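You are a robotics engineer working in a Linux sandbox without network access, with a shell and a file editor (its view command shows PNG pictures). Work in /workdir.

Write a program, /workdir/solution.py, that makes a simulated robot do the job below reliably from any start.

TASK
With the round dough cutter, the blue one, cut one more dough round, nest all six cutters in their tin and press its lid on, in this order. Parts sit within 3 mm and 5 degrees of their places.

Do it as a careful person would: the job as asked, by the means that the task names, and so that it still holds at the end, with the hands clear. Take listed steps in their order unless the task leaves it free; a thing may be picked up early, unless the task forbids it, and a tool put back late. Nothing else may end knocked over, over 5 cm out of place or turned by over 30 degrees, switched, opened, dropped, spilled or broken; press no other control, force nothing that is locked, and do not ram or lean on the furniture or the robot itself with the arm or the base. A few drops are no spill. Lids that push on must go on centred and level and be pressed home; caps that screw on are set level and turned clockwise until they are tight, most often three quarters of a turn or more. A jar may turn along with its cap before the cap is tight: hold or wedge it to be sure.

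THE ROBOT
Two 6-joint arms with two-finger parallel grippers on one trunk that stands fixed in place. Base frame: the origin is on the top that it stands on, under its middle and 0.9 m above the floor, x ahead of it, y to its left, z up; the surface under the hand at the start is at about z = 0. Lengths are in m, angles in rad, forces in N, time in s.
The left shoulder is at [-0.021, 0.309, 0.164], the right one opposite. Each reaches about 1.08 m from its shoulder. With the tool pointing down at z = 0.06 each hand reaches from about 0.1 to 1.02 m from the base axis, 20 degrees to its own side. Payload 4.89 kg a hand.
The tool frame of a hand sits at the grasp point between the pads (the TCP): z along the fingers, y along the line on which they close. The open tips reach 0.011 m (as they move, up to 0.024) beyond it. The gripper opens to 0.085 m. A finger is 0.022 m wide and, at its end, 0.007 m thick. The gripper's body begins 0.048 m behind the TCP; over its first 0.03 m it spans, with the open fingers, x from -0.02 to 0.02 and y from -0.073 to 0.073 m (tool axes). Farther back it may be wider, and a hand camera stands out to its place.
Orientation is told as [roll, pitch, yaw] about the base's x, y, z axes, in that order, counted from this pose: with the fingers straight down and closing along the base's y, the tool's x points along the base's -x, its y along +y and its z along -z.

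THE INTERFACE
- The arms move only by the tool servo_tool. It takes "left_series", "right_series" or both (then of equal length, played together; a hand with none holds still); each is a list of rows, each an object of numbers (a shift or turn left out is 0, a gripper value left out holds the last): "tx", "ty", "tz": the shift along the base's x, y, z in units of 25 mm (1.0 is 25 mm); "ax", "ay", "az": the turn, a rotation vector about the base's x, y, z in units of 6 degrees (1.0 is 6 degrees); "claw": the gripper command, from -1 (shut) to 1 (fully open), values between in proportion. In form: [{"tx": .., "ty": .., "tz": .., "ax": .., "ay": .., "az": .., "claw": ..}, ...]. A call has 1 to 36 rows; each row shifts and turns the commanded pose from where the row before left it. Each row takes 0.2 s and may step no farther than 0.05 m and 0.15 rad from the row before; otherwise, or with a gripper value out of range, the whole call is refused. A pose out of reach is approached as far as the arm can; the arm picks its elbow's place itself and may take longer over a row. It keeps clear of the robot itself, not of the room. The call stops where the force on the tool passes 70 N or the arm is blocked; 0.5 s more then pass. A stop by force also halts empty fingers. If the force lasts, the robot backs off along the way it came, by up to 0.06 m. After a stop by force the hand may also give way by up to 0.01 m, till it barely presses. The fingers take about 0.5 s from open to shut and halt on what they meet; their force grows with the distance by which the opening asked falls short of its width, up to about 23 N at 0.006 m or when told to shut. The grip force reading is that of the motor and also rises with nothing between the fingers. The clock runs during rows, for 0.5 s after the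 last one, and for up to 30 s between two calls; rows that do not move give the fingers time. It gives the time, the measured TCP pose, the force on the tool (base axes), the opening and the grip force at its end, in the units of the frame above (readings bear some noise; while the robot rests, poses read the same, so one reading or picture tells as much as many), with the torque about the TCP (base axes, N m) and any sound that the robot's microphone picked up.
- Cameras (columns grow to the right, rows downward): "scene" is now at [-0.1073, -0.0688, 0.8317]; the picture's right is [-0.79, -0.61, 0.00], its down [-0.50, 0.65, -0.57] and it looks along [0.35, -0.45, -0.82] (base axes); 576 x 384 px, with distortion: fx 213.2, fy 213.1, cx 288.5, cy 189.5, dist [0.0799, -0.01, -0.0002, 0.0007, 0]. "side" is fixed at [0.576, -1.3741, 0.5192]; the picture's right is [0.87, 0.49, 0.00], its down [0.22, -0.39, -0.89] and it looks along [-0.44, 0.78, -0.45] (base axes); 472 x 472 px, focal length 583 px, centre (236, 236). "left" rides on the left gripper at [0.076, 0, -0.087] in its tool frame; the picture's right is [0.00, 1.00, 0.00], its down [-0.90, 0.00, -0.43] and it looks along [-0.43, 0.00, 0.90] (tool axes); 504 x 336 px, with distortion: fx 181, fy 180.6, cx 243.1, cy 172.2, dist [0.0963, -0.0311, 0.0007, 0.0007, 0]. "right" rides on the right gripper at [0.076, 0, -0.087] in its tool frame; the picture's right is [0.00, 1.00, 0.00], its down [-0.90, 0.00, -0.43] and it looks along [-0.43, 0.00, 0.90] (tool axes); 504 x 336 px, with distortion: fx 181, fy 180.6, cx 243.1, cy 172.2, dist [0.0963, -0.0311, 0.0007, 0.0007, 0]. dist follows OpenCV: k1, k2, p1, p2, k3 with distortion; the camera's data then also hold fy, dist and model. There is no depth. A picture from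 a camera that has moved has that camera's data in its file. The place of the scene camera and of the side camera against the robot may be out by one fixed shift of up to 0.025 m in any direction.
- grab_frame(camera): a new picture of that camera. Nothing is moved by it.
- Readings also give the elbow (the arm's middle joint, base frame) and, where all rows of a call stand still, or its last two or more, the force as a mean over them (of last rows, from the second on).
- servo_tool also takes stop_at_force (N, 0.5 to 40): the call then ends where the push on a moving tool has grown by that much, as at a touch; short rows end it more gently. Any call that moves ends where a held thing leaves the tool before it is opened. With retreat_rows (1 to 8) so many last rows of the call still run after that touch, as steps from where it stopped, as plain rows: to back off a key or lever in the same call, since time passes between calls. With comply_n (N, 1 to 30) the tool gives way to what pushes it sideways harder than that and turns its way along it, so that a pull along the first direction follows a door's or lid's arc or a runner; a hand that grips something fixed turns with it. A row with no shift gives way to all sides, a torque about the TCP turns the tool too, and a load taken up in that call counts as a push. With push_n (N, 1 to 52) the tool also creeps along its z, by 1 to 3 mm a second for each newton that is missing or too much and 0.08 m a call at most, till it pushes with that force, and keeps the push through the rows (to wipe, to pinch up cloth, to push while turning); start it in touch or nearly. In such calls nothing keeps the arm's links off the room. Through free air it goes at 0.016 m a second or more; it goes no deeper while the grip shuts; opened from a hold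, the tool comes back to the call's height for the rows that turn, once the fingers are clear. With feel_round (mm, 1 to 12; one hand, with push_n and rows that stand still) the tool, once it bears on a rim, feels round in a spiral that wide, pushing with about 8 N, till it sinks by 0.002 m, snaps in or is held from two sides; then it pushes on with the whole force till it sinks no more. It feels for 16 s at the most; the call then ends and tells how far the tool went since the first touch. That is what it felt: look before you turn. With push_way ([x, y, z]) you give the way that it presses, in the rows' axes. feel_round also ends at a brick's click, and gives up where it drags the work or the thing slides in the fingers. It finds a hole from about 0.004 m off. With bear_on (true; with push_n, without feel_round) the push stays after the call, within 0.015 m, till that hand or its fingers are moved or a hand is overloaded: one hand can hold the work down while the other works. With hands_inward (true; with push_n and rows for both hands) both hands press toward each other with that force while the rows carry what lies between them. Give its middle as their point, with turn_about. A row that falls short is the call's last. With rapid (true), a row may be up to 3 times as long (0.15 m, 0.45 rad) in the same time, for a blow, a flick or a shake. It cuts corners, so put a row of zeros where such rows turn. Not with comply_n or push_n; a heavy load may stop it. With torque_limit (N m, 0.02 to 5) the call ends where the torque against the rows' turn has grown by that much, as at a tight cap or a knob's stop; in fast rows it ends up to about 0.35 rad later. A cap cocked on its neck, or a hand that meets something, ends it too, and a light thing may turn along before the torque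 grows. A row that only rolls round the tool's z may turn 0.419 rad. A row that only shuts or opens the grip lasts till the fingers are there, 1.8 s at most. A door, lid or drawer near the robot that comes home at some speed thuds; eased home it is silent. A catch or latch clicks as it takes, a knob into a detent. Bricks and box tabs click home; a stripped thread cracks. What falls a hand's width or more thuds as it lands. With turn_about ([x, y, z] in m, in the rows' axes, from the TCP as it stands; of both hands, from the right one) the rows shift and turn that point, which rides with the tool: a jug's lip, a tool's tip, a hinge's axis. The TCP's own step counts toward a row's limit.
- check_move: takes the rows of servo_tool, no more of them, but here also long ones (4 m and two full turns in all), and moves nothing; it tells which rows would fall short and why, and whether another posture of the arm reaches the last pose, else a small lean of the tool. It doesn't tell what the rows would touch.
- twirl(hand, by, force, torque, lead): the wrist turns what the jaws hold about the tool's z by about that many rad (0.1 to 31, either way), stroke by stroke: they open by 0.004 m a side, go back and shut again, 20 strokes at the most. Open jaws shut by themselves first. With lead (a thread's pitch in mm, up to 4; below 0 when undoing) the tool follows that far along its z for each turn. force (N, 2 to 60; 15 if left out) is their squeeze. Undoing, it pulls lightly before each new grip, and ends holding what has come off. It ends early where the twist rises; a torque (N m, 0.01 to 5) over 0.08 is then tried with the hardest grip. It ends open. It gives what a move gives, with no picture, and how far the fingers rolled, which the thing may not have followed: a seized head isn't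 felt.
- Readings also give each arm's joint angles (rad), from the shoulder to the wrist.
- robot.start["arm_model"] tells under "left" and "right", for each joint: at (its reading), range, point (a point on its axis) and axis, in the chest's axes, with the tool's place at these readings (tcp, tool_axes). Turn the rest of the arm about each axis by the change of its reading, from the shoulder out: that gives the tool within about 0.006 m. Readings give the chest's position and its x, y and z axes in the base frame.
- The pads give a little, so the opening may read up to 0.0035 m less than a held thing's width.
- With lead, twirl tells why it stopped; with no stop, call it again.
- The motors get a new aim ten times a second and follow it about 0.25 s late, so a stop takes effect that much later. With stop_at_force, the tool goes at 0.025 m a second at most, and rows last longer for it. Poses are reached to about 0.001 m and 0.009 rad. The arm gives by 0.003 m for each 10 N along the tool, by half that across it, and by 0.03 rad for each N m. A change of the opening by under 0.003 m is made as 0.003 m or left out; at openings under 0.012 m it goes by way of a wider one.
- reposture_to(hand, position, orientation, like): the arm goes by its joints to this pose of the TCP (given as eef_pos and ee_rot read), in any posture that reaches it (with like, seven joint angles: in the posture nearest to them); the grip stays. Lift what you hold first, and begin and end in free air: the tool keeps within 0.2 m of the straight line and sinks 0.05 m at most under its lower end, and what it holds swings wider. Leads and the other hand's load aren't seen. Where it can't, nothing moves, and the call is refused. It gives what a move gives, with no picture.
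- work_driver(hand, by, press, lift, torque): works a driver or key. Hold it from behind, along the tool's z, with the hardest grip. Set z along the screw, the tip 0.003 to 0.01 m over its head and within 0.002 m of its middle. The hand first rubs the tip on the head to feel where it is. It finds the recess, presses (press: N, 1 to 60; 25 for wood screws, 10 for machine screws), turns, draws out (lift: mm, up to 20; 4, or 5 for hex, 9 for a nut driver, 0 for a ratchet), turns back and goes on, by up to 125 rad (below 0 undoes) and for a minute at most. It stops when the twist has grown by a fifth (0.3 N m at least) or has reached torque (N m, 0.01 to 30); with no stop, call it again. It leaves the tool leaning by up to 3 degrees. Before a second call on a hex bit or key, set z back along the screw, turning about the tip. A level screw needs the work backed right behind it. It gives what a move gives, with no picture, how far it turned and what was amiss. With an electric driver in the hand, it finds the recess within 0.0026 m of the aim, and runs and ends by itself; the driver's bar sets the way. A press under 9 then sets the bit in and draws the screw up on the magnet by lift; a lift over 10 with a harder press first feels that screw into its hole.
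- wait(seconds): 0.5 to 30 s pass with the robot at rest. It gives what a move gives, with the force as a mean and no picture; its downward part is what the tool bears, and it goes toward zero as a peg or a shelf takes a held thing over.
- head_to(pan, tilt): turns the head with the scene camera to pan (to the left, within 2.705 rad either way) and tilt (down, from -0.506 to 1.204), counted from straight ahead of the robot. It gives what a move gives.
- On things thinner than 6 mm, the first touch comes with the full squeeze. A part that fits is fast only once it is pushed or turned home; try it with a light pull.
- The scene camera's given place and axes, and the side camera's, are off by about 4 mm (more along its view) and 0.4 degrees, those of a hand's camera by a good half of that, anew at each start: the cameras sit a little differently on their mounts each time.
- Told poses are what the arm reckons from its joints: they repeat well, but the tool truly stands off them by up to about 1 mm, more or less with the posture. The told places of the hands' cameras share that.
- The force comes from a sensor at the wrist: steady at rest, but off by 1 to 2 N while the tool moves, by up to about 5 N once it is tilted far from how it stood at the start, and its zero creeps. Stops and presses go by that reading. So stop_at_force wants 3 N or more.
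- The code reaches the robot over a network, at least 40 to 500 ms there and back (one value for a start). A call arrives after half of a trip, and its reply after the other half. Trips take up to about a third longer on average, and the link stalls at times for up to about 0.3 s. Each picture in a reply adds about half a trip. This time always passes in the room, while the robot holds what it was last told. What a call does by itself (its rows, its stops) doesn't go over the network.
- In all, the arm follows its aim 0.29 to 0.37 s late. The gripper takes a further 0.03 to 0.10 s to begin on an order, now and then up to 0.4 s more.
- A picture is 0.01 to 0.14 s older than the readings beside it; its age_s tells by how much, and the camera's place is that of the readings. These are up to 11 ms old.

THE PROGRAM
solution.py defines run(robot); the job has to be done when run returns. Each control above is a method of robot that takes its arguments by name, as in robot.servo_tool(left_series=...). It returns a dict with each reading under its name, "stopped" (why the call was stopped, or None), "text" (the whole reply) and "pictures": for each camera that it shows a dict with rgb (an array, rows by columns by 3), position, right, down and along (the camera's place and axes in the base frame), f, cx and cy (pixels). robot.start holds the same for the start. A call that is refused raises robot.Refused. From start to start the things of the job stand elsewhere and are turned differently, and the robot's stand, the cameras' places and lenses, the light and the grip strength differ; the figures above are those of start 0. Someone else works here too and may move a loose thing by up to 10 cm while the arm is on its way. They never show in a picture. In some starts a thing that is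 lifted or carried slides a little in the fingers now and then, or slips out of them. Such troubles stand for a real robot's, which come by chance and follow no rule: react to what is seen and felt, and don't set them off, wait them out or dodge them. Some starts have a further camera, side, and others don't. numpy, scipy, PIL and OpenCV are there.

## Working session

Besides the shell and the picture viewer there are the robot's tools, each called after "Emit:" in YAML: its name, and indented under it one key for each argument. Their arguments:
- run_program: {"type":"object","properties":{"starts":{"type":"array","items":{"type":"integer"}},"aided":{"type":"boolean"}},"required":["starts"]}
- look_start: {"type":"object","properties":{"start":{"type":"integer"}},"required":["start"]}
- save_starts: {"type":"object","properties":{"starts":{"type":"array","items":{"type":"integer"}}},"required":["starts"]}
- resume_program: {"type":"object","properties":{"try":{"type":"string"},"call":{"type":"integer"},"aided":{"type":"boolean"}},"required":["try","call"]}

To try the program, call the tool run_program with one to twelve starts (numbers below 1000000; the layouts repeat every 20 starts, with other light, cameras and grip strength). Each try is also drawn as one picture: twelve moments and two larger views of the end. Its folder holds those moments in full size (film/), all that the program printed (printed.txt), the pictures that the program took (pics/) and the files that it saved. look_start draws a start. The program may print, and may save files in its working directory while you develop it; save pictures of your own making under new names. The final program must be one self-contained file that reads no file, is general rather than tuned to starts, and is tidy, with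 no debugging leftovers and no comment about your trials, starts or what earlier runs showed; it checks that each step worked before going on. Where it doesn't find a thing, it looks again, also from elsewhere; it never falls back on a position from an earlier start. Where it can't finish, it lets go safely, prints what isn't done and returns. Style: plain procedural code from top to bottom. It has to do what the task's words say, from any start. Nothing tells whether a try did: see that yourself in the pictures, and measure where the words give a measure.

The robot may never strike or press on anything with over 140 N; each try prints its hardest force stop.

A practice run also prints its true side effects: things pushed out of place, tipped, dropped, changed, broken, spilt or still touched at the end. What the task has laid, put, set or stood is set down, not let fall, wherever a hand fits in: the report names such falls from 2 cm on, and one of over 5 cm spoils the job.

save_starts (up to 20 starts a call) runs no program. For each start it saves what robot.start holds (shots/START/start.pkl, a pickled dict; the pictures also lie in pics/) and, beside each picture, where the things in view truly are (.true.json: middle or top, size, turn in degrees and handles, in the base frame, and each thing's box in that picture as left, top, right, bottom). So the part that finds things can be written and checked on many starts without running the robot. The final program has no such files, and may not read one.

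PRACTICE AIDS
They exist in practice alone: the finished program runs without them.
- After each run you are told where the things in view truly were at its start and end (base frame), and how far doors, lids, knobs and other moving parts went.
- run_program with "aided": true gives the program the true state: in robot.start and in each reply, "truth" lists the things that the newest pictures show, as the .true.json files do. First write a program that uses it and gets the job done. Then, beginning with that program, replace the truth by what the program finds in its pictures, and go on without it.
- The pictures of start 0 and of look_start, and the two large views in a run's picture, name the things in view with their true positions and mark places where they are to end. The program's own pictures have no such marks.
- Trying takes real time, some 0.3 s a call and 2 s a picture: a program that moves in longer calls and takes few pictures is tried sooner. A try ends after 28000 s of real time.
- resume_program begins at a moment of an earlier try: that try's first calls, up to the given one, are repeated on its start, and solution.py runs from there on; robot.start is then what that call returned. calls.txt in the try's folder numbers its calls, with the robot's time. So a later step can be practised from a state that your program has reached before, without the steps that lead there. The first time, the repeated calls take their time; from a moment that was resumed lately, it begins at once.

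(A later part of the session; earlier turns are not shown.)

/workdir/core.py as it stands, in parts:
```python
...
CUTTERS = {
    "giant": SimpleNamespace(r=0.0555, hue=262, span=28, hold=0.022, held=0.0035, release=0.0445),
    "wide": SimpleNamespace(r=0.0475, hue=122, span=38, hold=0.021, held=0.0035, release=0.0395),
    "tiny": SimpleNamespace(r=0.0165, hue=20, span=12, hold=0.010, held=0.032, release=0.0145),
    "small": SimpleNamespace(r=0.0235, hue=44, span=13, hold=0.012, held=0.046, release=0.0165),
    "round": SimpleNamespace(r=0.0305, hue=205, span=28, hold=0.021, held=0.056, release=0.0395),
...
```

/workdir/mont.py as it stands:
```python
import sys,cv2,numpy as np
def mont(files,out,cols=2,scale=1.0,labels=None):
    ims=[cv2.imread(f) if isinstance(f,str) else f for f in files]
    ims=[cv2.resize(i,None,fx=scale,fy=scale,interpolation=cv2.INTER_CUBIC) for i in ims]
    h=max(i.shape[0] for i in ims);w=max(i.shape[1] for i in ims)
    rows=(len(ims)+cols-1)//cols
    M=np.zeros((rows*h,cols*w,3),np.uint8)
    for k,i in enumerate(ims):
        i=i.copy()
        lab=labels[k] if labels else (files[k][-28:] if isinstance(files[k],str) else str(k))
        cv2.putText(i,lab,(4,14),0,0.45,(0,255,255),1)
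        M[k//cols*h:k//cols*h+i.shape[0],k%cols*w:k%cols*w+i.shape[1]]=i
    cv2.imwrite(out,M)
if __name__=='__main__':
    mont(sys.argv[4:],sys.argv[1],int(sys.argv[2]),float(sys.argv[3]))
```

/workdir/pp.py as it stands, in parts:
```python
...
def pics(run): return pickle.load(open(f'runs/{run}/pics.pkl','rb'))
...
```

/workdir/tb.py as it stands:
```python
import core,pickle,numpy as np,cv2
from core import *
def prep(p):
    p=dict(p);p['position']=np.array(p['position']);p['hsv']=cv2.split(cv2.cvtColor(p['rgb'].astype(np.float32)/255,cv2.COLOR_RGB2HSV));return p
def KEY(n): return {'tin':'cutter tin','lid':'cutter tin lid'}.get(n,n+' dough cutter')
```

```bash
cd /workdir && cat core.py | sed -n 421,900p
```

```text
def calibrate_camera():
    """The right camera's mounting error shows as opposite shifts in views from opposite sides."""
    for name in ("lid", "large", "wide", "lid"):
        centre = find("right", name)
        if centre is None or polar("right", centre)[1] < 0.3:
            continue
        first_turn = pose("right")[1]
        other = examine("right", name, centre, view_yaw("right", centre) + math.pi)
        if other is not None and np.linalg.norm(other - centre) < 0.016:
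            now.camera_shift["right"] = first_turn.inv().apply([*((other - centre) / 2), 0])
            return
    raise GiveUp("the right hand's camera could not be checked")


# ---------------------------------------------------------------- cutting

def clearance(mask):
    return cv2.distanceTransform(mask.astype(np.uint8), cv2.DIST_L2, cv2.DIST_MASK_PRECISE) * GRID


def opened(mask, radius):
    """The part of a mask that discs of this radius cover."""
    return clearance(clearance(mask) < radius) <= radius


def map_board():
    """A plan of the mat: room on whole dough, room on bare mat, and distance from cut rounds."""
    for lookout in LOOKOUTS["left"]:
        pic = hover("left", lookout, HIGH)
        xy = grid(lookout, 0.42)
        rgb = pic["rgb"].astype(np.float32)
        redness = sample(pic, (rgb[..., 0] - rgb[..., 1]) / (rgb[..., 0] + rgb[..., 1] + 10), xy, DOUGH_TOP)
        light = sample(pic, rgb.min(2), xy, DOUGH_TOP)
        red = (redness > 0.15) & (sample(pic, hue_window(pic, 0, 14), xy, DOUGH_TOP) > 0.5)
        _, labels, stats, _ = cv2.connectedComponentsWithStats(opened(~opened(~red, 0.008), 0.01).astype(np.uint8))
        bare = (labels > 0) & (stats[labels, cv2.CC_STAT_AREA] * GRID ** 2 > 0.008)
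        if not bare.any():
            continue
        mat = cv2.fillConvexPoly(np.zeros(bare.shape, np.uint8), cv2.convexHull(cv2.findNonZero(bare.astype(np.uint8))), 1) > 0
        groove = light < 0.85 * cv2.morphologyEx(light, cv2.MORPH_CLOSE, np.ones((5, 5)))
        blue = sample(pic, colour_mask(pic, "round"), xy, DOUGH_TOP) > 0.3
        pale = mat & (redness < 0.15) & (light > 60) & ~groove & ~blue
        room = clearance(pale)
        if room.max() > 0.045:
            lumps = opened(pale, 0.02) & ~opened(pale, 0.036)
            place, score = spot(pic, "round", lookout, 0.3)
            if score > 0.55:
                now.places["round"] = place
            return SimpleNamespace(xy=xy, pale=pale, room=room, bare=clearance(bare), from_lumps=clearance(~opened(lumps, 0.01)))
    raise GiveUp("no dough was found")


def at(board, plan, point):
    i, j = np.clip(np.round((point - board.xy[0, 0]) / GRID).astype(int), 0, len(plan) - 1)
    return plan[i, j]


def best_cell(board, merit):
    return board.xy[np.unravel_index(np.argmax(merit), merit.shape)]


def dough_around(pic, centre, inner, outer):
    """The share of the directions in which a band round the centre shows nothing but dough."""
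    band = centre + rays(72)[:, None] * np.arange(inner, outer, 0.001)[:, None]
    rgb = sample(pic, pic["rgb"], band, DOUGH_TOP).astype(np.float32)
    redness = (rgb[..., 0] - rgb[..., 1]) / (rgb[..., 0] + rgb[..., 1] + 10)
    return float(np.mean(((np.abs(redness) < 0.15) & (rgb.min(2) > 50)).all(1)))


def side_for(board, centre, sides=(90, 100, 80, 110, 70, 120, 60, 50, 40)):
    """The side from which the left hand reaches the place, and neither hand meets an older round."""
    def merit(side):
        camera, far_finger = centre + 0.115 * heading(side), centre - 0.1 * heading(side)
        return min(0.03, at(board, board.from_lumps, camera), at(board, board.from_lumps, far_finger))
    choices = sorted((degrees * DEG for degrees in sides), key=merit, reverse=True)
    return next((side for side in choices if reaches("left", *slanted(centre, 0, side))), choices[0])


def slanted(centre, foot, side):
    """The pose in which the left hand holds the blue cutter, leaving its top open for a finger."""
    return np.array([*centre, foot + 0.033]), side - math.pi, -50 * DEG


def take_slanted(centre, foot, side):
    rise("left", 0.12)
    go("left", *slanted(centre, 0.09, side), FULLY_OPEN)
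    if go("left", *slanted(centre, foot + 0.05, side)) and shows(look("left"), "round", centre, foot + HEIGHT / 2):
        if feel("left", *slanted(centre, foot, side)) < 0.003:
            grip("left", 0)
            if holds("left", 0.060):
                return True
    grip("left", FULLY_OPEN)
    rise("left", 0.12)
    return False


def move_slanted(centre, foot, side):
    """Carries the blue cutter just clear of the dough and stands it down; tells if it got there."""
    rise("left", 0.06)
    if holds("left", 0.060):
        go("left", *slanted(centre, 0.027, side), pace=0.025)
    arrived = holds("left", 0.060)
    if arrived:
        feel("left", *slanted(centre, foot - 0.001, side), force=4)
    now.places["round"] = pose("left")[0][:2]
    grip("left", FULLY_OPEN)
    rise("left", 0.12)
    return arrived


def finger_pose(centre, side, back, z):
    """A pose of the open right hand; with back = 0, its near finger is over the blue cutter."""
    return np.array([*(centre - (0.054 + back) * heading(side)), z]), side - 90 * DEG, 0


def finger_in(centre, side):
    """Lowers one right finger through the blue cutter to just over the dough."""
    go("right", *finger_pose(centre, side, 0.06, 0.27), FULLY_OPEN, tolerance=0.01)
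    go("right", *finger_pose(centre, side, 0.046, 0.066))
    return (feel("right", *finger_pose(centre, side, 0, 0.066), force=5) < 0.003
            and feel("right", *finger_pose(centre, side, 0, 0.0215), force=5) < 0.004)


def finger_out(centre, side):
    rise("right", 0.071)
    go("right", *finger_pose(centre, side, 0.066, 0.08))
    rise("right", 0.27)
    park("right")


def press_through(centre, side):
    """Presses the held cutter down until the mat stops it; tells if it went the dough's depth."""
    start = pose("left")[0][2]
    for force in (18, 26):
        feel("left", *slanted(centre, -0.009, side), force=force)
        if start - pose("left")[0][2] > DOUGH_TOP - MAT_TOP - 0.0007:
            return True
    return False


def free_dough(board):
    return best_cell(board, 10 * np.minimum(board.room, 0.06) - np.linalg.norm(board.xy - (0.2, 0), axis=-1))


def free_mat(board):
    """A place on bare mat that the right hand reaches well."""
    distance = np.linalg.norm(board.xy - BASE["right"], axis=-1)
    astray = np.linalg.norm(board.xy - BASE["right"] - 0.28 * heading(-17 * DEG), axis=-1)
    return best_cell(board, 5 * np.minimum(board.bare, 0.05) + 5 * np.minimum(distance, 0.26) - astray)


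def round_is_cut(centre):
    """A groove runs all round the place, and the round lies inside it."""
    pic = hover("left", centre)
    green = pic["rgb"][..., 1].astype(np.float32) / 255
    found, radius, share = fit_circle(pic, green, centre, DOUGH_TOP, 0.029, (0.007, 0.004, 0.003), 0.0012)
    return share > 0.6 and abs(radius - 0.029) < 0.004 and dough_around(pic, found, 0.005, 0.02) > 0.6


def cut_round():
    """The left hand presses the cutter; a right finger keeps the round down as it is drawn out."""
    park("right")
    board, cut_at, through = map_board(), None, False
    for _ in range(10):
        centre = find("left", "round")
        if centre is None:
            break
        pic = now.picture
        in_groove = cut_at is not None and np.linalg.norm(centre - cut_at) < 0.008
        on_dough = not in_groove and dough_around(pic, centre, 0.004, 0.016) > 0.5
        on_whole_dough = at(board, board.room, centre) > 0.042 or (
            dough_around(pic, centre, 0.0372, 0.039) > 0.95 and dough_around(pic, centre, 0.002, 0.02) > 0.95)
        side = side_for(board, centre)
        if not take_slanted(centre, DOUGH_TOP if on_dough else MAT_TOP, side):
            continue
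        if cut_at is None and not on_whole_dough:
            move_slanted(free_dough(board), DOUGH_TOP, side_for(board, free_dough(board)))
            continue
        if cut_at is None or in_groove:
            ready = finger_in(centre, side) and holds("left", 0.060)
            if ready:
                cut_at, through = centre, press_through(centre, side) or through
                go("left", *slanted(centre, 0.019, side), pace=0.008)
            finger_out(centre, side)
            if not ready:
                grip("left", FULLY_OPEN)
                continue
        if not move_slanted(free_mat(board), MAT_TOP, side_for(board, free_mat(board))):
            continue
        seen = round_is_cut(cut_at)
        if seen or through:
            if not seen:
                now.doubts.append("the cutter went through the dough, but the round was not seen lying there")
            park("left")
            return
        board, cut_at = map_board(), None
    raise GiveUp("the blue cutter could not be found, pressed through the dough or put down again")


# ---------------------------------------------------------------- nesting

def wall_offset(name):
    """How far from its middle a cutter is gripped: the two widest are pinched by their wall."""
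    return CUTTERS[name].r - 0.0043 if 2 * CUTTERS[name].r > FULLY_OPEN else 0.0


def cutter_pose(name, centre, tips, yaw, lean):
    """The right hand's pose on a cutter at this centre, with the fingertips at this height."""
    point = centre + wall_offset(name) * heading(yaw + 90 * DEG)
    return tcp_for(point, tips, yaw, lean, CUTTERS[name].held), yaw, lean


def tin_yaw(name):
    azimuth, _ = polar("right", now.places["tin"])
    return azimuth - 90 * DEG if wall_offset(name) else view_yaw("right", now.places["tin"])


def grasp_yaws(name, centre):
    """Yaws at which the hand reaches the cutter, those with room for the fingers first."""
    azimuth, _ = polar("right", centre)
    radii = {"tin": TIN_R, "lid": LID_R, **{other: cutter.r for other, cutter in CUTTERS.items()}}
    others = [(place, radii[other]) for other, place in now.places.items() if other != name and other not in now.nested]
    choices = []
    for degrees in (-90, -60, -120, -30, 0, -150, 30, 60, 90):
        yaw = azimuth + degrees * DEG
        across = heading(yaw + 90 * DEG)
        fingers = [centre + sign * (CUTTERS[name].r + 0.014) * across for sign in ((1,) if wall_offset(name) else (1, -1))]
        room = min(np.linalg.norm(finger - place) - radius for finger in fingers for place, radius in others)
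        reached = polar("right", centre + wall_offset(name) * across)[1] > 0.26 or (degrees == 0 and not wall_offset(name))
        choices.append((not reached, -min(room, 0.024), len(choices), yaw))
    return [choice[-1] for choice in sorted(choices)]


def take_cutter(name, centre, foot, yaw, lean, spare):
    """Grips a cutter, coming down with the fingers this much wider than it; tells if it is held."""
    cutter = CUTTERS[name]
    opening = 0.02 if wall_offset(name) else min(FULLY_OPEN, 2 * cutter.r + spare)
    if go("right", *cutter_pose(name, centre, 0.052, yaw, lean), opening, tolerance=0.0007):
        if feel("right", *cutter_pose(name, centre, foot + cutter.hold, yaw, lean)) < 0.003:
            grip("right", 0)
            if holds("right", cutter.held):
                return True
            grip("right", opening)
    rise("right", 0.078)
    return False


def let_go():
    """Opens only a little, for the next cutter is near, and leaves straight up."""
    grip("right", max(0.0125, width("right") + 0.006))
    rise("right", 0.078)


def lower_into_tin(name, aim, yaw, lean):
    """Lowers the held cutter to its place; tells whether nothing was in its way."""
    tips = CUTTERS[name].release + (0.011 * math.sin(lean) if CUTTERS[name].release > HEIGHT else 0)
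    return feel("right", *cutter_pose(name, aim, tips, yaw, lean), force=5) < 0.010


def tin_is_there():
    pic = look("right")
    centre, _, share = fit_circle(pic, whiteness(pic), now.places["tin"], TIN_TOP, TIN_R, (0.004, 0.003), 0.001)
    return share > 0.3 and np.linalg.norm(centre - now.places["tin"]) < 0.005


def trim():
    """Against the error with which the cutters that were gripped across have landed so far."""
    return -np.sum(now.landing_errors, 0) / (len(now.landing_errors) + 1) + np.zeros(2)


def carry(held, lifted, over):
    """Lifts what the right hand holds and takes it across; tells if it is still in the fingers."""
    go("right", *lifted, pace=0.02)
    if holds("right", held):
        go("right", *over, pace=0.03, tolerance=0.0007)
    return holds("right", held)


def put_in_tin(name, centre, attempt):
    """Fetches a cutter that stands outside the tin; tells whether it was let go at its place."""
    cutter, pic = CUTTERS[name], now.picture
    for other in now.places:
        if other not in (name, "tin", *now.nested):
            found, score = spot(pic, other, centre, 0.16)
            if score > 0.7:
                now.places[other] = found
    foot = DOUGH_TOP if name == "round" and dough_around(pic, centre, 0.039, 0.043) > 0.5 else 0.0
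    aim, yaw = now.places["tin"] + trim(), grasp_yaws(name, centre)[attempt % 3]
    lean = 0.0 if wall_offset(name) else lean_for(centre, aim)
    if not take_cutter(name, centre, foot, yaw, lean, 0.014):
        return False
    lifted = cutter_pose(name, centre, CARRY + cutter.hold, yaw, lean)
    over = cutter_pose(name, aim, CARRY + cutter.hold, tin_yaw(name), lean)
    if carry(cutter.held, lifted, over):
        if tin_is_there() and lower_into_tin(name, aim, tin_yaw(name), lean):
            now.places[name] = aim
            let_go()
            return True
        if carry(cutter.held, over, lifted):
            feel("right", *cutter_pose(name, centre, foot + cutter.hold, yaw, lean), force=4)
            let_go()
            return False
    now.places[name] = pose("right")[0][:2]
    rise("right", HIGH)
    return False


def nudge(name, offset, extra):
    """Pushes one of the two widest cutters to the tin's middle with shut fingers, from inside."""
    tin, way = now.places["tin"], -offset / np.linalg.norm(offset)
    yaw = polar("right", tin)[0]
    along = Rot.from_euler("z", -yaw).apply([*way, 0])[:2]
    corner = np.sign(along) * [0.011, 0.0075]
    inner = CUTTERS[name].r - 0.0037 + extra
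    stroke = math.sqrt(inner ** 2 - corner @ corner + (corner @ along) ** 2) - corner @ along
    start, end = tin + (stroke - np.linalg.norm(offset) - 0.008) * way, tin + stroke * way
    lean = lean_for(end)
    if go("right", tcp_for(start, 0.052, yaw, lean, 0), yaw, lean, 0.0, tolerance=0.0007):
        if feel("right", tcp_for(start, 0.031, yaw, lean, 0), yaw, lean) < 0.003:
            feel("right", tcp_for(end, 0.031, yaw, lean, 0), yaw, lean)
            go("right", tcp_for(start, 0.031, yaw, lean, 0), yaw, lean)
    rise("right", 0.078)


def regrip(name, offset):
    """Takes one of the two smallest cutters again inside the tin and stands it in the middle."""
    tin = now.places["tin"]
    yaw, lean = tin_yaw(name), lean_for(tin, tin + offset)
    if take_cutter(name, tin + offset, TIN_FLOOR, yaw, lean, 0.006):
        go("right", *cutter_pose(name, tin, CUTTERS[name].release + 0.003, yaw, lean), pace=0.01, tolerance=0.0007)
        lower_into_tin(name, tin, yaw, lean)
        let_go()


def inspect_tin():
    """Measures the tin anew, which leaves a picture of it from above."""
    if find("right", "tin") is None:
        raise GiveUp("the tin was not found")


def offset_in_tin(name):
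    return nest_offset(now.picture, name, now.places["tin"])


def get_into_tin(name):
    """Fetches a cutter until it is seen standing in the tin; returns how far it is off the middle."""
    for attempt in range(6):
        centre = find("right", name)
        if centre is None:
            break
        placed = put_in_tin(name, centre, attempt)
        inspect_tin()
        offset = offset_in_tin(name)
        if offset is not None:
            if placed and not wall_offset(name) and np.linalg.norm(offset) < 0.004:
                now.landing_errors.append(offset - trim())
            return offset
    raise GiveUp(f"the {name} cutter could not be found or put into the tin")


def nest(name):
    """Gets one cutter to the middle of the tin, and looks after each move at what came of it."""
    offset = get_into_tin(name)
    for correction in range(4):
        if np.linalg.norm(offset) < 0.0016 or name in ("round", "large"):
            break
        if wall_offset(name):
            nudge(name, offset, 0.0006 * correction)
        else:
            regrip(name, offset)
        inspect_tin()
        offset = offset_in_tin(name)
        if offset is None:
            offset = get_into_tin(name)
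    now.nested.append(name)


def check_nest():
    for name in CUTTERS:
        offset = offset_in_tin(name)
        if offset is None or np.linalg.norm(offset) > 0.003:
            now.doubts.append(f"the {name} cutter was not seen within 3 mm of the tin's middle")


# ---------------------------------------------------------------- the lid

def knob_pose(centre, foot, yaw, lean):
    return tcp_for(centre, foot + 0.017, yaw, lean, KNOB_WIDTH), yaw, lean


def take_lid(centre, yaw, lean):
    if go("right", *knob_pose(centre, 0.038, yaw, lean), 0.05, tolerance=0.0007):
        if feel("right", *knob_pose(centre, 0, yaw, lean)) < 0.003:
            grip("right", 0)
            if holds("right", KNOB_WIDTH):
                return True
            grip("right", 0.05)
    rise("right", 0.078)
    return False


def heard_snap():
    return any(line.startswith("heard") and "snap" in line for line in now.reply["text"].splitlines())


def press_home():
    """Pushes harder and harder until the lid is heard to snap on."""
    for force in (12, 20, 28, 36, 44, 52):
        play("right", [row()] * 8, push_n=force, push_way=[0, 0, -1])
        if heard_snap():
            return True
    return False


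def put_lid_on(centre, leeway):
    """Fetches the lid and presses it home. If it does not sink over the rim, it is taken back."""
    aim = now.places["tin"] + trim()
    yaw, over_tin, lean = view_yaw("right", centre), view_yaw("right", aim), lean_for(centre, aim)
    if not take_lid(centre, yaw, lean):
        return False
    lifted, over = knob_pose(centre, CARRY, yaw, lean), knob_pose(aim, CARRY, over_tin, lean)
    snapped = False
    if carry(KNOB_WIDTH, lifted, over):
        short = feel("right", *knob_pose(aim, LID_SEAT - 0.01, over_tin, lean), force=5) - 0.01
        snapped = heard_snap() or (holds("right", KNOB_WIDTH) and -0.005 < short < leeway and press_home())
        if not snapped and carry(KNOB_WIDTH, over, lifted):
            feel("right", *knob_pose(centre, 0, yaw, lean), force=4)
    now.places["lid"] = pose("right")[0][:2]
    grip("right", 0.05)
    rise("right", 0.13)
    return snapped


def close_tin():
    for attempt in range(5):
        centre = find("right", "lid")
        if centre is None:
            break
        if put_lid_on(centre, 0.005 + 0.002 * attempt):
            return
        inspect_tin()
    raise GiveUp("the lid could not be found or pressed home")


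# ---------------------------------------------------------------- the job

def stand_clear():
    """Sets down whatever a hand still holds, and leaves both hands high over the counter."""
    for hand in BASE:
        if now.reply[hand + "_gripper_force"] > 8:
            place, turn = pose(hand)
            feel(hand, np.array([*place[:2], 0.03]), *turn.as_euler("ZYX")[:2], force=4)
            grip(hand, width(hand) + 0.01)
        rise(hand, 0.2)


def run(robot):
    now.robot, now.reply, now.camera_shift = robot, robot.start, {hand: np.zeros(3) for hand in BASE}
    now.places, now.nested, now.landing_errors, now.doubts = {}, [], [], []
    to_do = ["cut a round", *(f"nest the {name} cutter" for name in CUTTERS), "press the lid on"]
    try:
        cut_round()
        to_do.pop(0)
        survey()
        calibrate_camera()
        inspect_tin()
        for name in CUTTERS:
            nest(name)
            to_do.pop(0)
        check_nest()
        close_tin()
        print("Done: a round is cut, the six cutters are nested and the lid is on.")
    except (GiveUp, robot.Refused) as reason:
        print(f"Stopped, for {reason}. Not done: {', '.join(to_do)}.")
    for doubt in now.doubts:
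        print("In doubt:", doubt)
    stand_clear()
```

```bash
cd /workdir && cat mk.sh dbg.py odd.sh tr.py setup_probe.py; ls runs | tail -30
```

```text
#!/bin/bash
cd /workdir
(cat core.py; echo "_WRAP='go feel holds spot measure nest_offset fit_circle dough_around side_for take_slanted move_slanted examine find shows put_lid_on check_nest carry finger_in press_through round_is_cut take_cutter tin_is_there put_in_tin nudge regrip nest calibrate_camera take_lid press_home'.split()"; cat dbg.py; [ -n "$1" ] && cat $1) > solution.py
python3 -c "import ast;ast.parse(open('solution.py').read())"


# ======== practice wrapper
import pickle as _pk, sys as _sys, traceback as _tb
_run = run
_G = SimpleNamespace(n=0, truth={}, pics=[], log=[], calls=0)
def _log(*a): _G.log.append('[%d c%d p%d] ' % (now.reply['clock'], _G.calls, _G.n) + ' '.join(str(x) for x in a))
def _fmt(x):
    if isinstance(x, np.ndarray): return str(np.round(x, 4).tolist())
    if isinstance(x, float): return '%.4f' % x
    if isinstance(x, tuple): return '(' + ','.join(_fmt(i) for i in x) + ')'
    if isinstance(x, (dict, SimpleNamespace)): return '.'
    return str(x)
def _wrap(name):
    f = globals()[name]
    def g(*a, **k):
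        r = f(*a, **k)
        extra = ''
        if name in ('measure', 'nest_offset') and r is not None:
            key = {'tin': 'cutter tin', 'lid': 'cutter tin lid'}.get(a[1], a[1] + ' dough cutter')
            if key in _G.truth:
                t = np.array(_G.truth[key]['centre'][:2])
                if name == 'nest_offset': t = t - _G.truth['cutter tin']['centre'][:2]
                extra = 'err %s' % ((r - t) * 1e3).round(1).tolist()
        if name in ('feel',): extra = 'F %s z %s' % (now.reply[a[0] + '_force'], now.reply[a[0] + '_eef_pos'][2])
        if name in ('holds',): extra = 'w %s' % width(a[0])
        if name == 'go' and r: return r
        _log(name, *[_fmt(x) for x in a if not isinstance(x, (dict, SimpleNamespace, tuple)) and np.ndim(x) < 2], '->', _fmt(r), extra)
        return r
    globals()[name] = g
for _n in _WRAP:
    if _n in globals(): _wrap(_n)
class _Proxy:
    def __init__(s, r): s.r = r; s.start = r.start; s.Refused = r.Refused
    def __getattr__(s, k):
        f = getattr(s.r, k)
        def g(**kw):
            r = f(**kw); _G.calls += 1
            if r.get('truth'): _G.truth.update({t['name']: t for t in r['truth']})
            if k == 'grab_frame':
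                _G.n += 1
                _G.pics.append(dict(pic=r['pictures'][kw['camera']], truth=r.get('truth'), cam=kw['camera'], shift=now.camera_shift[kw['camera']], call=_G.calls,
                                    last={a: b for a, b in now.reply.items() if a not in ('pictures', 'truth', 'arm_model')}))
            else:
                if r.get('stopped'): _log('STOP', r['stopped'][:110])
                for l in r['text'].split('\n'):
                    if l.startswith('heard'): _log(l)
            return r
        return g
def run(robot):
    try:
        _run(_Proxy(robot))
    except Exception:
        print(_tb.format_exc()[-400:])
    finally:
        _pk.dump(_G.pics, open('pics.pkl', 'wb')); open('log.txt', 'w').write('\n'.join(_G.log) + '\n')
#!/bin/bash
# irregular events of runs
for r in "$@"; do echo "== $r"; grep -E "\-> False|examine.*None|find.*None|left the tool|nudge|regrip|nest_offset.*None|heard|blocked" runs/$r/log.txt | grep -v "heard: snap" | cut -c1-130; done
# true offsets of the cutters from the tin (mm) after each picture in which they changed
import sys
from pp import *
N=['giant','wide','tiny','small','round','large']
for run in sys.argv[1:]:
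    T={};last=None
    for k,p in enumerate(pics(run),1):
        T.update({t['name']:t for t in p['truth'] or []})
        if 'cutter tin' not in T: continue
        c=np.array(T['cutter tin']['centre'])
        o={n:((np.array(T[n+' dough cutter']['centre'])-[*c[:2],0.021])*1e3).round().astype(int).tolist() for n in N if n+' dough cutter' in T}
        s='tin %s '%c[:2].tolist()+' '.join('%s%s'%(n[0],v if v[2] else v[:2]) for n,v in o.items() if np.hypot(*v[:2])<70)
        if s!=last: print(run[4:],'p%d'%k,s.replace(', ',','))
        last=s
def _setup(robot, shift, nested, places):
    now.robot, now.reply, now.camera_shift = robot, robot.start, {'left': np.zeros(3), 'right': np.array(shift)}
    now.places, now.nested, now.landing_errors, now.doubts = {k: np.array(v) for k, v in places.items()}, list(nested), [], []
_P101=dict(tin=(0.183,-0.681),giant=(0.026,-0.779),wide=(0.162,-0.815),large=(0.277,-0.885),small=(0.298,-0.721),tiny=(0.348,-0.653),lid=(0.055,-0.974),round=(0.329,-0.5))
def _T(n):
    t=_G.truth.get({'tin':'cutter tin','lid':'cutter tin lid'}.get(n,n+' dough cutter'),{})
    return t.get('centre'),t.get('tilt',0)
def _drop(name,at,moving=True):
    """takes the cutter and opens the fingers on the way past `at`"""
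    c=find('right',name)
    if c is None: return False
    yaw=grasp_yaws(name,c)[0]
    if not take_cutter(name,c,0,yaw,0,0.014): return False
    h=CARRY+CUTTERS[name].hold
    go('right',*cutter_pose(name,c,h,yaw,0))
    rows=rows_to('right',*cutter_pose(name,np.array(at),h,tin_yaw(name),0),None,0.03)
    if not moving: rows+=[row()]*3
    rows[-1]['claw']=row(opening=max(0.013,width('right')+0.006))['claw']
    play('right',rows+[row()]*3)
    now.places[name]=np.array(at); rise('right',0.17)
    return True
020_start104
020_start105
020_start106
020_start107
020_start108
020_start109
021_start100
021_start102
021_start104
022_start101
022_start103
022_start105
022_start106
022_start107
022_start108
022_start109
022_start110
022_start111
023_start103
023_start112
023_start113
023_start114
023_start115
023_start116
023_start117
023_start118
023_start119
023_start25
024_start112
024_start25
```

```bash
cd /workdir && ./mk.sh && echo ok
```

```text
ok
```

Emit:
run_program:
  starts: [103,113]
  aided: true

```text
start 103: the program ran to its end; ended at 274 s after 172 calls; force stops 0; side effects: none; picture: runs/025_start103/film.png
truly, at the start (base frame, m): round dough cutter middle [0.302, -0.232, 0.025], turned -83.0 degrees; dough sheet middle [0.389, -0.266, 0.004]; cutter tin middle [0.191, -0.674, 0.022], turned -88.0 degrees; giant dough cutter middle [0.018, -0.818, 0.017], turned -157.0 degrees; wide dough cutter middle [0.162, -0.815, 0.017], turned -90.0 degrees; large dough cutter middle [0.272, -0.88, 0.017], turned -21.0 degrees; small dough cutter middle [0.306, -0.767, 0.017], turned -170.0 degrees; tiny dough cutter middle [0.327, -0.686, 0.017], turned -166.0 degrees; cutter tin lid middle [0.039, -1.018, 0.019],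 turned 4.0 degrees; serving plate middle [0.45, -0.83, 0.01], turned -90.0 degrees; mug middle [0.51, -0.985, 0.048], turned -150.0 degrees; rolling pin middle [0.43, 0.19, 0.028], turned 2.0 degrees; silicone baking mat middle [0.45, -0.25, 0.0], its own corners [[0.199, 0.1, 0.0], [0.199, -0.6, 0.0], [0.702, -0.6, 0.0], [0.702, 0.1, 0.0]], 99% lying open; kitchen scale middle [0.32, -1.07, 0.009], turned -90.0 degrees; measuring jug middle [0.64, -0.815, 0.073], turned -120.0 degrees; kettle lid middle [0.715, -1.017, 0.215], turned to -0.0 degrees (shut 0.0, open 82.0)
truly, at the end (base frame, m): round dough cutter middle [0.192, -0.676, 0.021], turned -159.0 degrees; dough sheet middle [0.392, -0.265, 0.005]; cutter tin middle [0.191, -0.674, 0.022], turned -88.0 degrees; giant dough cutter middle [0.192, -0.674, 0.021], turned -123.0 degrees; wide dough cutter middle [0.19, -0.674, 0.021], turned -79.0 degrees; large dough cutter middle [0.191, -0.674, 0.021], turned -18.0 degrees; small dough cutter middle [0.191, -0.674, 0.021], turned -178.0 degrees; tiny dough cutter middle [0.19, -0.675, 0.021], turned 176.0 degrees; cutter tin lid middle [0.039, -1.018, 0.019], turned 4.0 degrees; dough round middle [0.287, -0.362, 0.005]; dough round middle [0.278, -0.302, 0.006]; dough scrap middle [0.256, -0.342, 0.004]; rolling pin middle [0.43, 0.19, 0.028], turned 2.0 degrees; silicone baking mat middle [0.451, -0.25, 0.0], its own corners [[0.2, 0.098, 0.0], [0.198, -0.597, 0.0], [0.701, -0.6, 0.0], [0.702, 0.1, 0.0]], 99% lying open; artificial mandarin plant middle [0.569, -0.517, 0.119], turned -40.0 degrees
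truly, parts that move: kettle lid turns from 0 (shut) to 82 (open) degrees: -0 at the start, -0 to -0 on the way, -0 at the end; kitchen scale tare button slides from 0 (shut) to 2 (open) mm: -0 at the start, -0 to -0 on the way, -0 at the end; pan cupboard door turns from 0 (shut) to 108 (open) degrees: 0 at the start, 0 to 0 on the way, 0 at the end; kettle switch turns from 0 (shut) to 14 (open) degrees: -0 at the start, -0 to -0 on the way, -0 at the end
Stopped, for the large cutter could not be found or put into the tin. Not done: nest the large cutter, press the lid on.

start 113: the program ran to its end; ended at 282 s after 183 calls; force stops 0; side effects: none; picture: runs/025_start113/film.png
truly, at the start (base frame, m): round dough cutter middle [0.302, -0.132, 0.025], turned -83.0 degrees; dough sheet middle [0.389, -0.166, 0.004]; cutter tin middle [0.19, -0.589, 0.022], turned -92.0 degrees; giant dough cutter middle [0.016, -0.633, 0.017], turned 125.0 degrees; wide dough cutter middle [0.162, -0.715, 0.017], turned -90.0 degrees; large dough cutter middle [0.277, -0.749, 0.017], turned -20.0 degrees; small dough cutter middle [0.353, -0.586, 0.017], turned 76.0 degrees; tiny dough cutter middle [0.163, -0.858, 0.017], turned -52.0 degrees; cutter tin lid middle [0.008, -0.914, 0.019], turned 177.0 degrees; kitchen scale middle [0.32, -0.97, 0.009], turned -90.0 degrees; mug middle [0.51, -0.885, 0.048], turned -150.0 degrees; kitchen scale tare button middle [0.234, -1.025, 0.019], slid to -0.0 (shut 0.0, open 0.002); silicone baking mat middle [0.45, -0.15, 0.0], its own corners [[0.199, 0.2, 0.0], [0.199, -0.5, 0.0], [0.702, -0.5, 0.0], [0.702, 0.2, 0.0]], 99% lying open; sponge middle [0.515, -1.02, 0.016]; kettle lid middle [0.715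, -0.917, 0.215], turned to -0.0 degrees (shut 0.0, open 82.0); serving plate middle [0.45, -0.73, 0.01], turned -90.0 degrees
truly, at the end (base frame, m): round dough cutter middle [0.19, -0.591, 0.022], turned -59.0 degrees; dough sheet middle [0.392, -0.164, 0.005]; cutter tin middle [0.189, -0.589, 0.022], turned -92.0 degrees; giant dough cutter middle [0.19, -0.588, 0.021], turned 174.0 degrees; wide dough cutter middle [0.19, -0.589, 0.021], turned -70.0 degrees; large dough cutter middle [0.19, -0.588, 0.021], turned 75.0 degrees; small dough cutter middle [0.189, -0.588, 0.021], turned 143.0 degrees; tiny dough cutter middle [0.189, -0.589, 0.021], turned 62.0 degrees; cutter tin lid middle [0.189, -0.589, 0.053], turned -49.0 degrees; serving plate middle [0.45, -0.73, 0.01], turned -90.0 degrees; rolling pin middle [0.43, 0.29, 0.028], turned 2.0 degrees; silicone baking mat middle [0.451, -0.15, 0.0], its own corners [[0.201, 0.198, 0.0], [0.198, -0.497, 0.0], [0.701, -0.5, 0.0], [0.702, 0.2, 0.0]], 99% lying open; dough round middle [0.286, -0.262, 0.005]; dough scrap middle [0.255, -0.243, 0.004]; dough round middle [0.277, -0.201, 0.006]; kitchen scale middle [0.32, -0.97, 0.009], turned -90.0 degrees
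truly, parts that move: kitchen scale tare button slides from 0 (shut) to 2 (open) mm: -0 at the start, -0 to -0 on the way, -0 at the end; kettle lid turns from 0 (shut) to 82 (open) degrees: -0 at the start, -0 to -0 on the way, -0 at the end; pan cupboard door turns from 0 (shut) to 108 (open) degrees: 0 at the start, 0 to 0 on the way, 0 at the end
Done: a round is cut, the six cutters are nested and the lid is on.
```

```bash
cd /workdir && tail -40 runs/025_start103/log.txt | cut -c1-150; cat pp.py
```

```text
[229 c143 p40] holds right 0.0740 -> True w 0.0744
[232 c144 p40] holds right 0.0740 -> True w 0.0744
[232 c144 p40] carry 0.0740 -> True 
[232 c145 p41] fit_circle [0.1912, -0.6735] 0.0430 0.0605 0.0010 -> ([0.1911, -0.6735],0.0609,0.6167) 
[232 c145 p41] tin_is_there -> True 
[235 c146 p41] feel right [0.1912, -0.6734, 0.0547] -2.6639 0.0000 -> 0.0010 F [-0.4, -0.3, -0.8] z 0.0557
[238 c148 p41] put_in_tin large [0.272, -0.8786] 0 -> True 
[239 c150 p42] spot tin [0.1912, -0.6735] 0.1300 -> ([0.1912, -0.6735],0.7981) 
[239 c150 p42] fit_circle [0.1912, -0.6735] 0.0430 0.0605 0.0010 -> ([0.1913, -0.6735],0.0608,0.9667) 
[239 c150 p42] fit_circle [0.1952, -0.6735] 0.0430 0.0605 0.0010 -> ([0.1913, -0.6735],0.0608,0.9667) 
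[239 c150 p42] fit_circle [0.1932, -0.67] 0.0430 0.0605 0.0010 -> ([0.1913, -0.6735],0.0608,0.9667) 
[239 c150 p42] fit_circle [0.1892, -0.67] 0.0430 0.0605 0.0010 -> ([0.1913, -0.6735],0.0608,0.9667) 
[239 c150 p42] fit_circle [0.1872, -0.6735] 0.0430 0.0605 0.0010 -> ([0.1913, -0.6735],0.0608,0.9667) 
[239 c150 p42] fit_circle [0.1892, -0.677] 0.0430 0.0605 0.0010 -> ([0.1913, -0.6735],0.0608,0.9667) 
[239 c150 p42] fit_circle [0.1932, -0.677] 0.0430 0.0605 0.0010 -> ([0.1913, -0.6735],0.0608,0.9667) 
[239 c150 p42] measure tin [0.1912, -0.6735] -> [0.1913, -0.6735] err [0.3, 0.5]
[239 c151 p43] fit_circle [0.1913, -0.6735] 0.0430 0.0605 0.0010 -> ([0.1913, -0.6736],0.0608,0.9778) 
[239 c151 p43] fit_circle [0.1953, -0.6735] 0.0430 0.0605 0.0010 -> ([0.1913, -0.6736],0.0608,0.9778) 
[239 c151 p43] fit_circle [0.1933, -0.6701] 0.0430 0.0605 0.0010 -> ([0.1913, -0.6737],0.0608,0.9778) 
[239 c151 p43] fit_circle [0.1893, -0.6701] 0.0430 0.0605 0.0010 -> ([0.1913, -0.6736],0.0608,0.9778) 
[239 c151 p43] fit_circle [0.1873, -0.6735] 0.0430 0.0605 0.0010 -> ([0.1913, -0.6736],0.0608,0.9778) 
[239 c151 p43] fit_circle [0.1893, -0.677] 0.0430 0.0605 0.0010 -> ([0.1913, -0.6736],0.0608,0.9778) 
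[239 c151 p43] fit_circle [0.1933, -0.677] 0.0430 0.0605 0.0010 -> ([0.1913, -0.6736],0.0608,0.9778) 
[239 c151 p43] measure tin [0.1913, -0.6735] -> [0.1913, -0.6736] err [0.3, 0.4]
[239 c151 p43] examine right tin [0.1912, -0.6735] -> [0.1913, -0.6736] 
[239 c151 p43] find right tin -> [0.1913, -0.6736] 
[239 c151 p43] fit_circle [0.1913, -0.6736] 0.0380 0.0365 0.0020 -> ([0.1908, -0.6728],0.0364,1.0000) 
[239 c151 p43] nest_offset large [0.1913, -0.6736] -> None 
[241 c153 p44] spot large [0.1912, -0.6734] 0.1300 -> ([0.2432, -0.5934],0.1808) 
[241 c153 p44] examine right large [0.1912, -0.6734] -> None 
[246 c156 p45] spot large [0.2463, -0.78] 0.3000 -> ([0.1903, -0.674],0.2763) 
[248 c158 p46] spot large [0.17, -0.78] 0.3000 -> ([0.19, -0.674],0.2480) 
[251 c160 p47] spot large [0.02, -0.74] 0.3000 -> ([0.19, -0.674],0.4668) 
[254 c162 p48] spot large [0.19, -0.674] 0.0150 -> ([0.192, -0.674],0.2599) 
[256 c164 p49] spot large [0.3, -0.56] 0.3000 -> ([0.374, -0.462],0.2629) 
[262 c166 p50] spot large [0.12, -1.0] 0.3000 -> ([0.14, -0.72],0.0959) 
[266 c168 p51] spot large [0.33, -0.85] 0.3000 -> ([0.192, -0.672],0.5848) 
[268 c170 p52] spot large [0.192, -0.672] 0.0150 -> ([0.192, -0.674],0.2284) 
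[273 c172 p53] spot large [0.33, -0.3] 0.3000 -> ([0.574, -0.218],0.1762) 
[273 c172 p53] find right large -> None 
import pickle,sys,numpy as np
from mont import mont
def pics(run): return pickle.load(open(f'runs/{run}/pics.pkl','rb'))
def show(run,ns,cols=3,scale=1.0,crop=None):
    P=pics(run);ims=[]
    for n in ns:
        im=P[n-1]['pic']['rgb'][:,:,::-1]
        if crop: im=im[crop[0]:crop[1],crop[2]:crop[3]]
        ims.append(im.copy())
    mont(ims,'v/a.png',cols,scale,[f'p{n}' for n in ns])
if __name__=='__main__':
    crop=(20,270,110,390) if sys.argv[3].endswith('c') else None
    show(sys.argv[1],[int(a) for a in sys.argv[4:]],int(sys.argv[2]),float(sys.argv[3].rstrip('c')),crop)
```

```bash
cd /workdir && python3 pp.py 025_start103 2 2.2c 43 40
```

```text
(no output)
```

View /workdir/v/a.png

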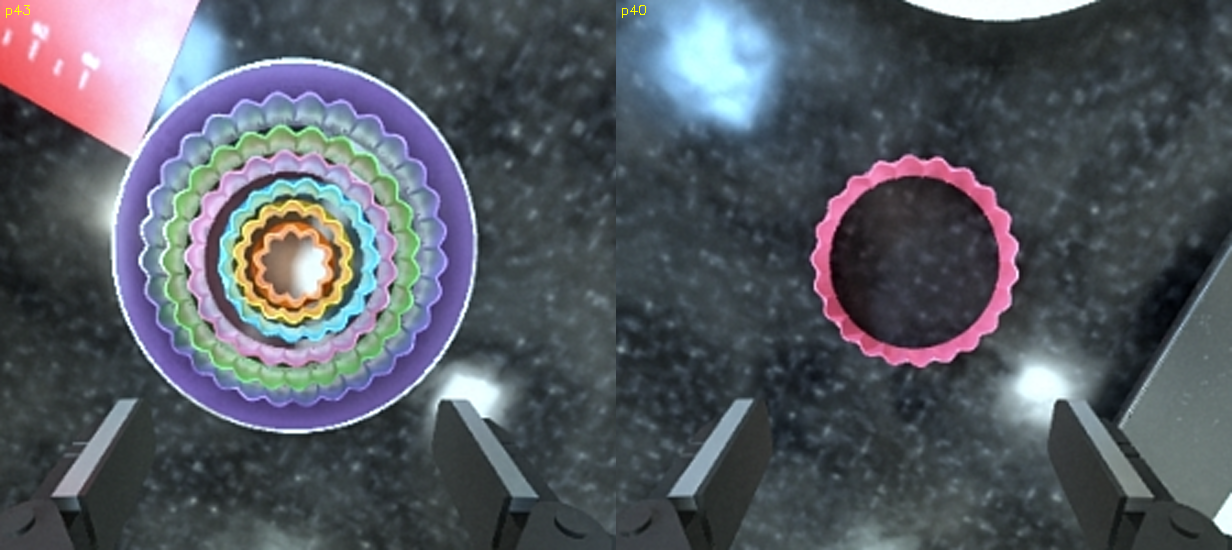

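```bash
cd /workdir && cat em.py | head -50; ls runs | wc -l; ls runs/*/pics.pkl | wc -l; du -sh runs
```

```text
# measure() error on hover pictures
import sys,glob,os
from tb import *
from pp import pics
names=sys.argv[1].split(',')
runs=sys.argv[2:] or [os.path.basename(os.path.dirname(f)) for f in sorted(glob.glob('runs/01[5-9]*/pics.pkl')+glob.glob('runs/0[2-9]*/pics.pkl'))]
for n in names:
  out=[]
  for run in runs:
    for k,p in enumerate(pics(run),1):
        T={t['name']:t for t in p['truth'] or []};t=T.get(KEY(n))
        if not t: continue
        pic=prep(p['pic']);c=np.array(t['centre'][:2])
        if np.linalg.norm(pic['position'][:2]-c)>0.012 or pic['position'][2]>0.2: continue
        if n!='tin' and 'cutter tin' in T and np.linalg.norm(np.array(T['cutter tin']['centre'][:2])-c)<0.03: continue
        pic['position']=pic['position']+Rot.from_euler('xyz',p['last'][p['cam']+'_ee_rot']).apply(p['shift'])
        m=measure(pic,n,spot(pic,n,c,0.012)[0])
        out.append('%s/p%d%s:%s'%(run[9:],k,p['cam'][0],None if m is None else ((m-c)*1e3).round(1).tolist()))
  print(n,' '.join(out).replace(', ',','))
68
46
1.8G	runs
```

```bash
cd /workdir && cat tb.py; cat > en.py <<'EOF'
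# presence test of nested cutters
import sys,glob,os,pickle
from tb import *
from pp import pics
import core
def collect():
    D=[]
    for f in sorted(glob.glob('runs/01[5-9]*/pics.pkl')+glob.glob('runs/0[2-9]*/pics.pkl')):
        run=os.path.basename(os.path.dirname(f)); T={};last=None
        for k,p in enumerate(pics(run),1):
            T.update({t['name']:t for t in p['truth'] or []})
            if 'cutter tin' not in T or p['cam']!='right' or not p['truth']: continue
            c=np.array(T['cutter tin']['centre'][:2]); pic=dict(p['pic'])
            pic['position']=np.array(pic['position'])+Rot.from_euler('xyz',p['last']['right_ee_rot']).apply(p['shift'])
            if np.linalg.norm(pic['position'][:2]-c)>0.012 or pic['position'][2]>0.2: continue
            if last==k-1: continue
            last=k
            off={n:np.array(T[n+' dough cutter']['centre'])-[*c,0.021] for n in CUTTERS if n+' dough cutter' in T}
            D.append(dict(run=run,k=k,pic=pic,tin=c,off=off))
    pickle.dump(D,open('nestpics.pkl','wb')); return D
if __name__=='__main__':
    D=collect(); print(len(D))
EOF
python3 en.py
```

```text
import core,pickle,numpy as np,cv2
from core import *
def prep(p):
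    p=dict(p);p['position']=np.array(p['position']);p['hsv']=cv2.split(cv2.cvtColor(p['rgb'].astype(np.float32)/255,cv2.COLOR_RGB2HSV));return p
def KEY(n): return {'tin':'cutter tin','lid':'cutter tin lid'}.get(n,n+' dough cutter')
190
```

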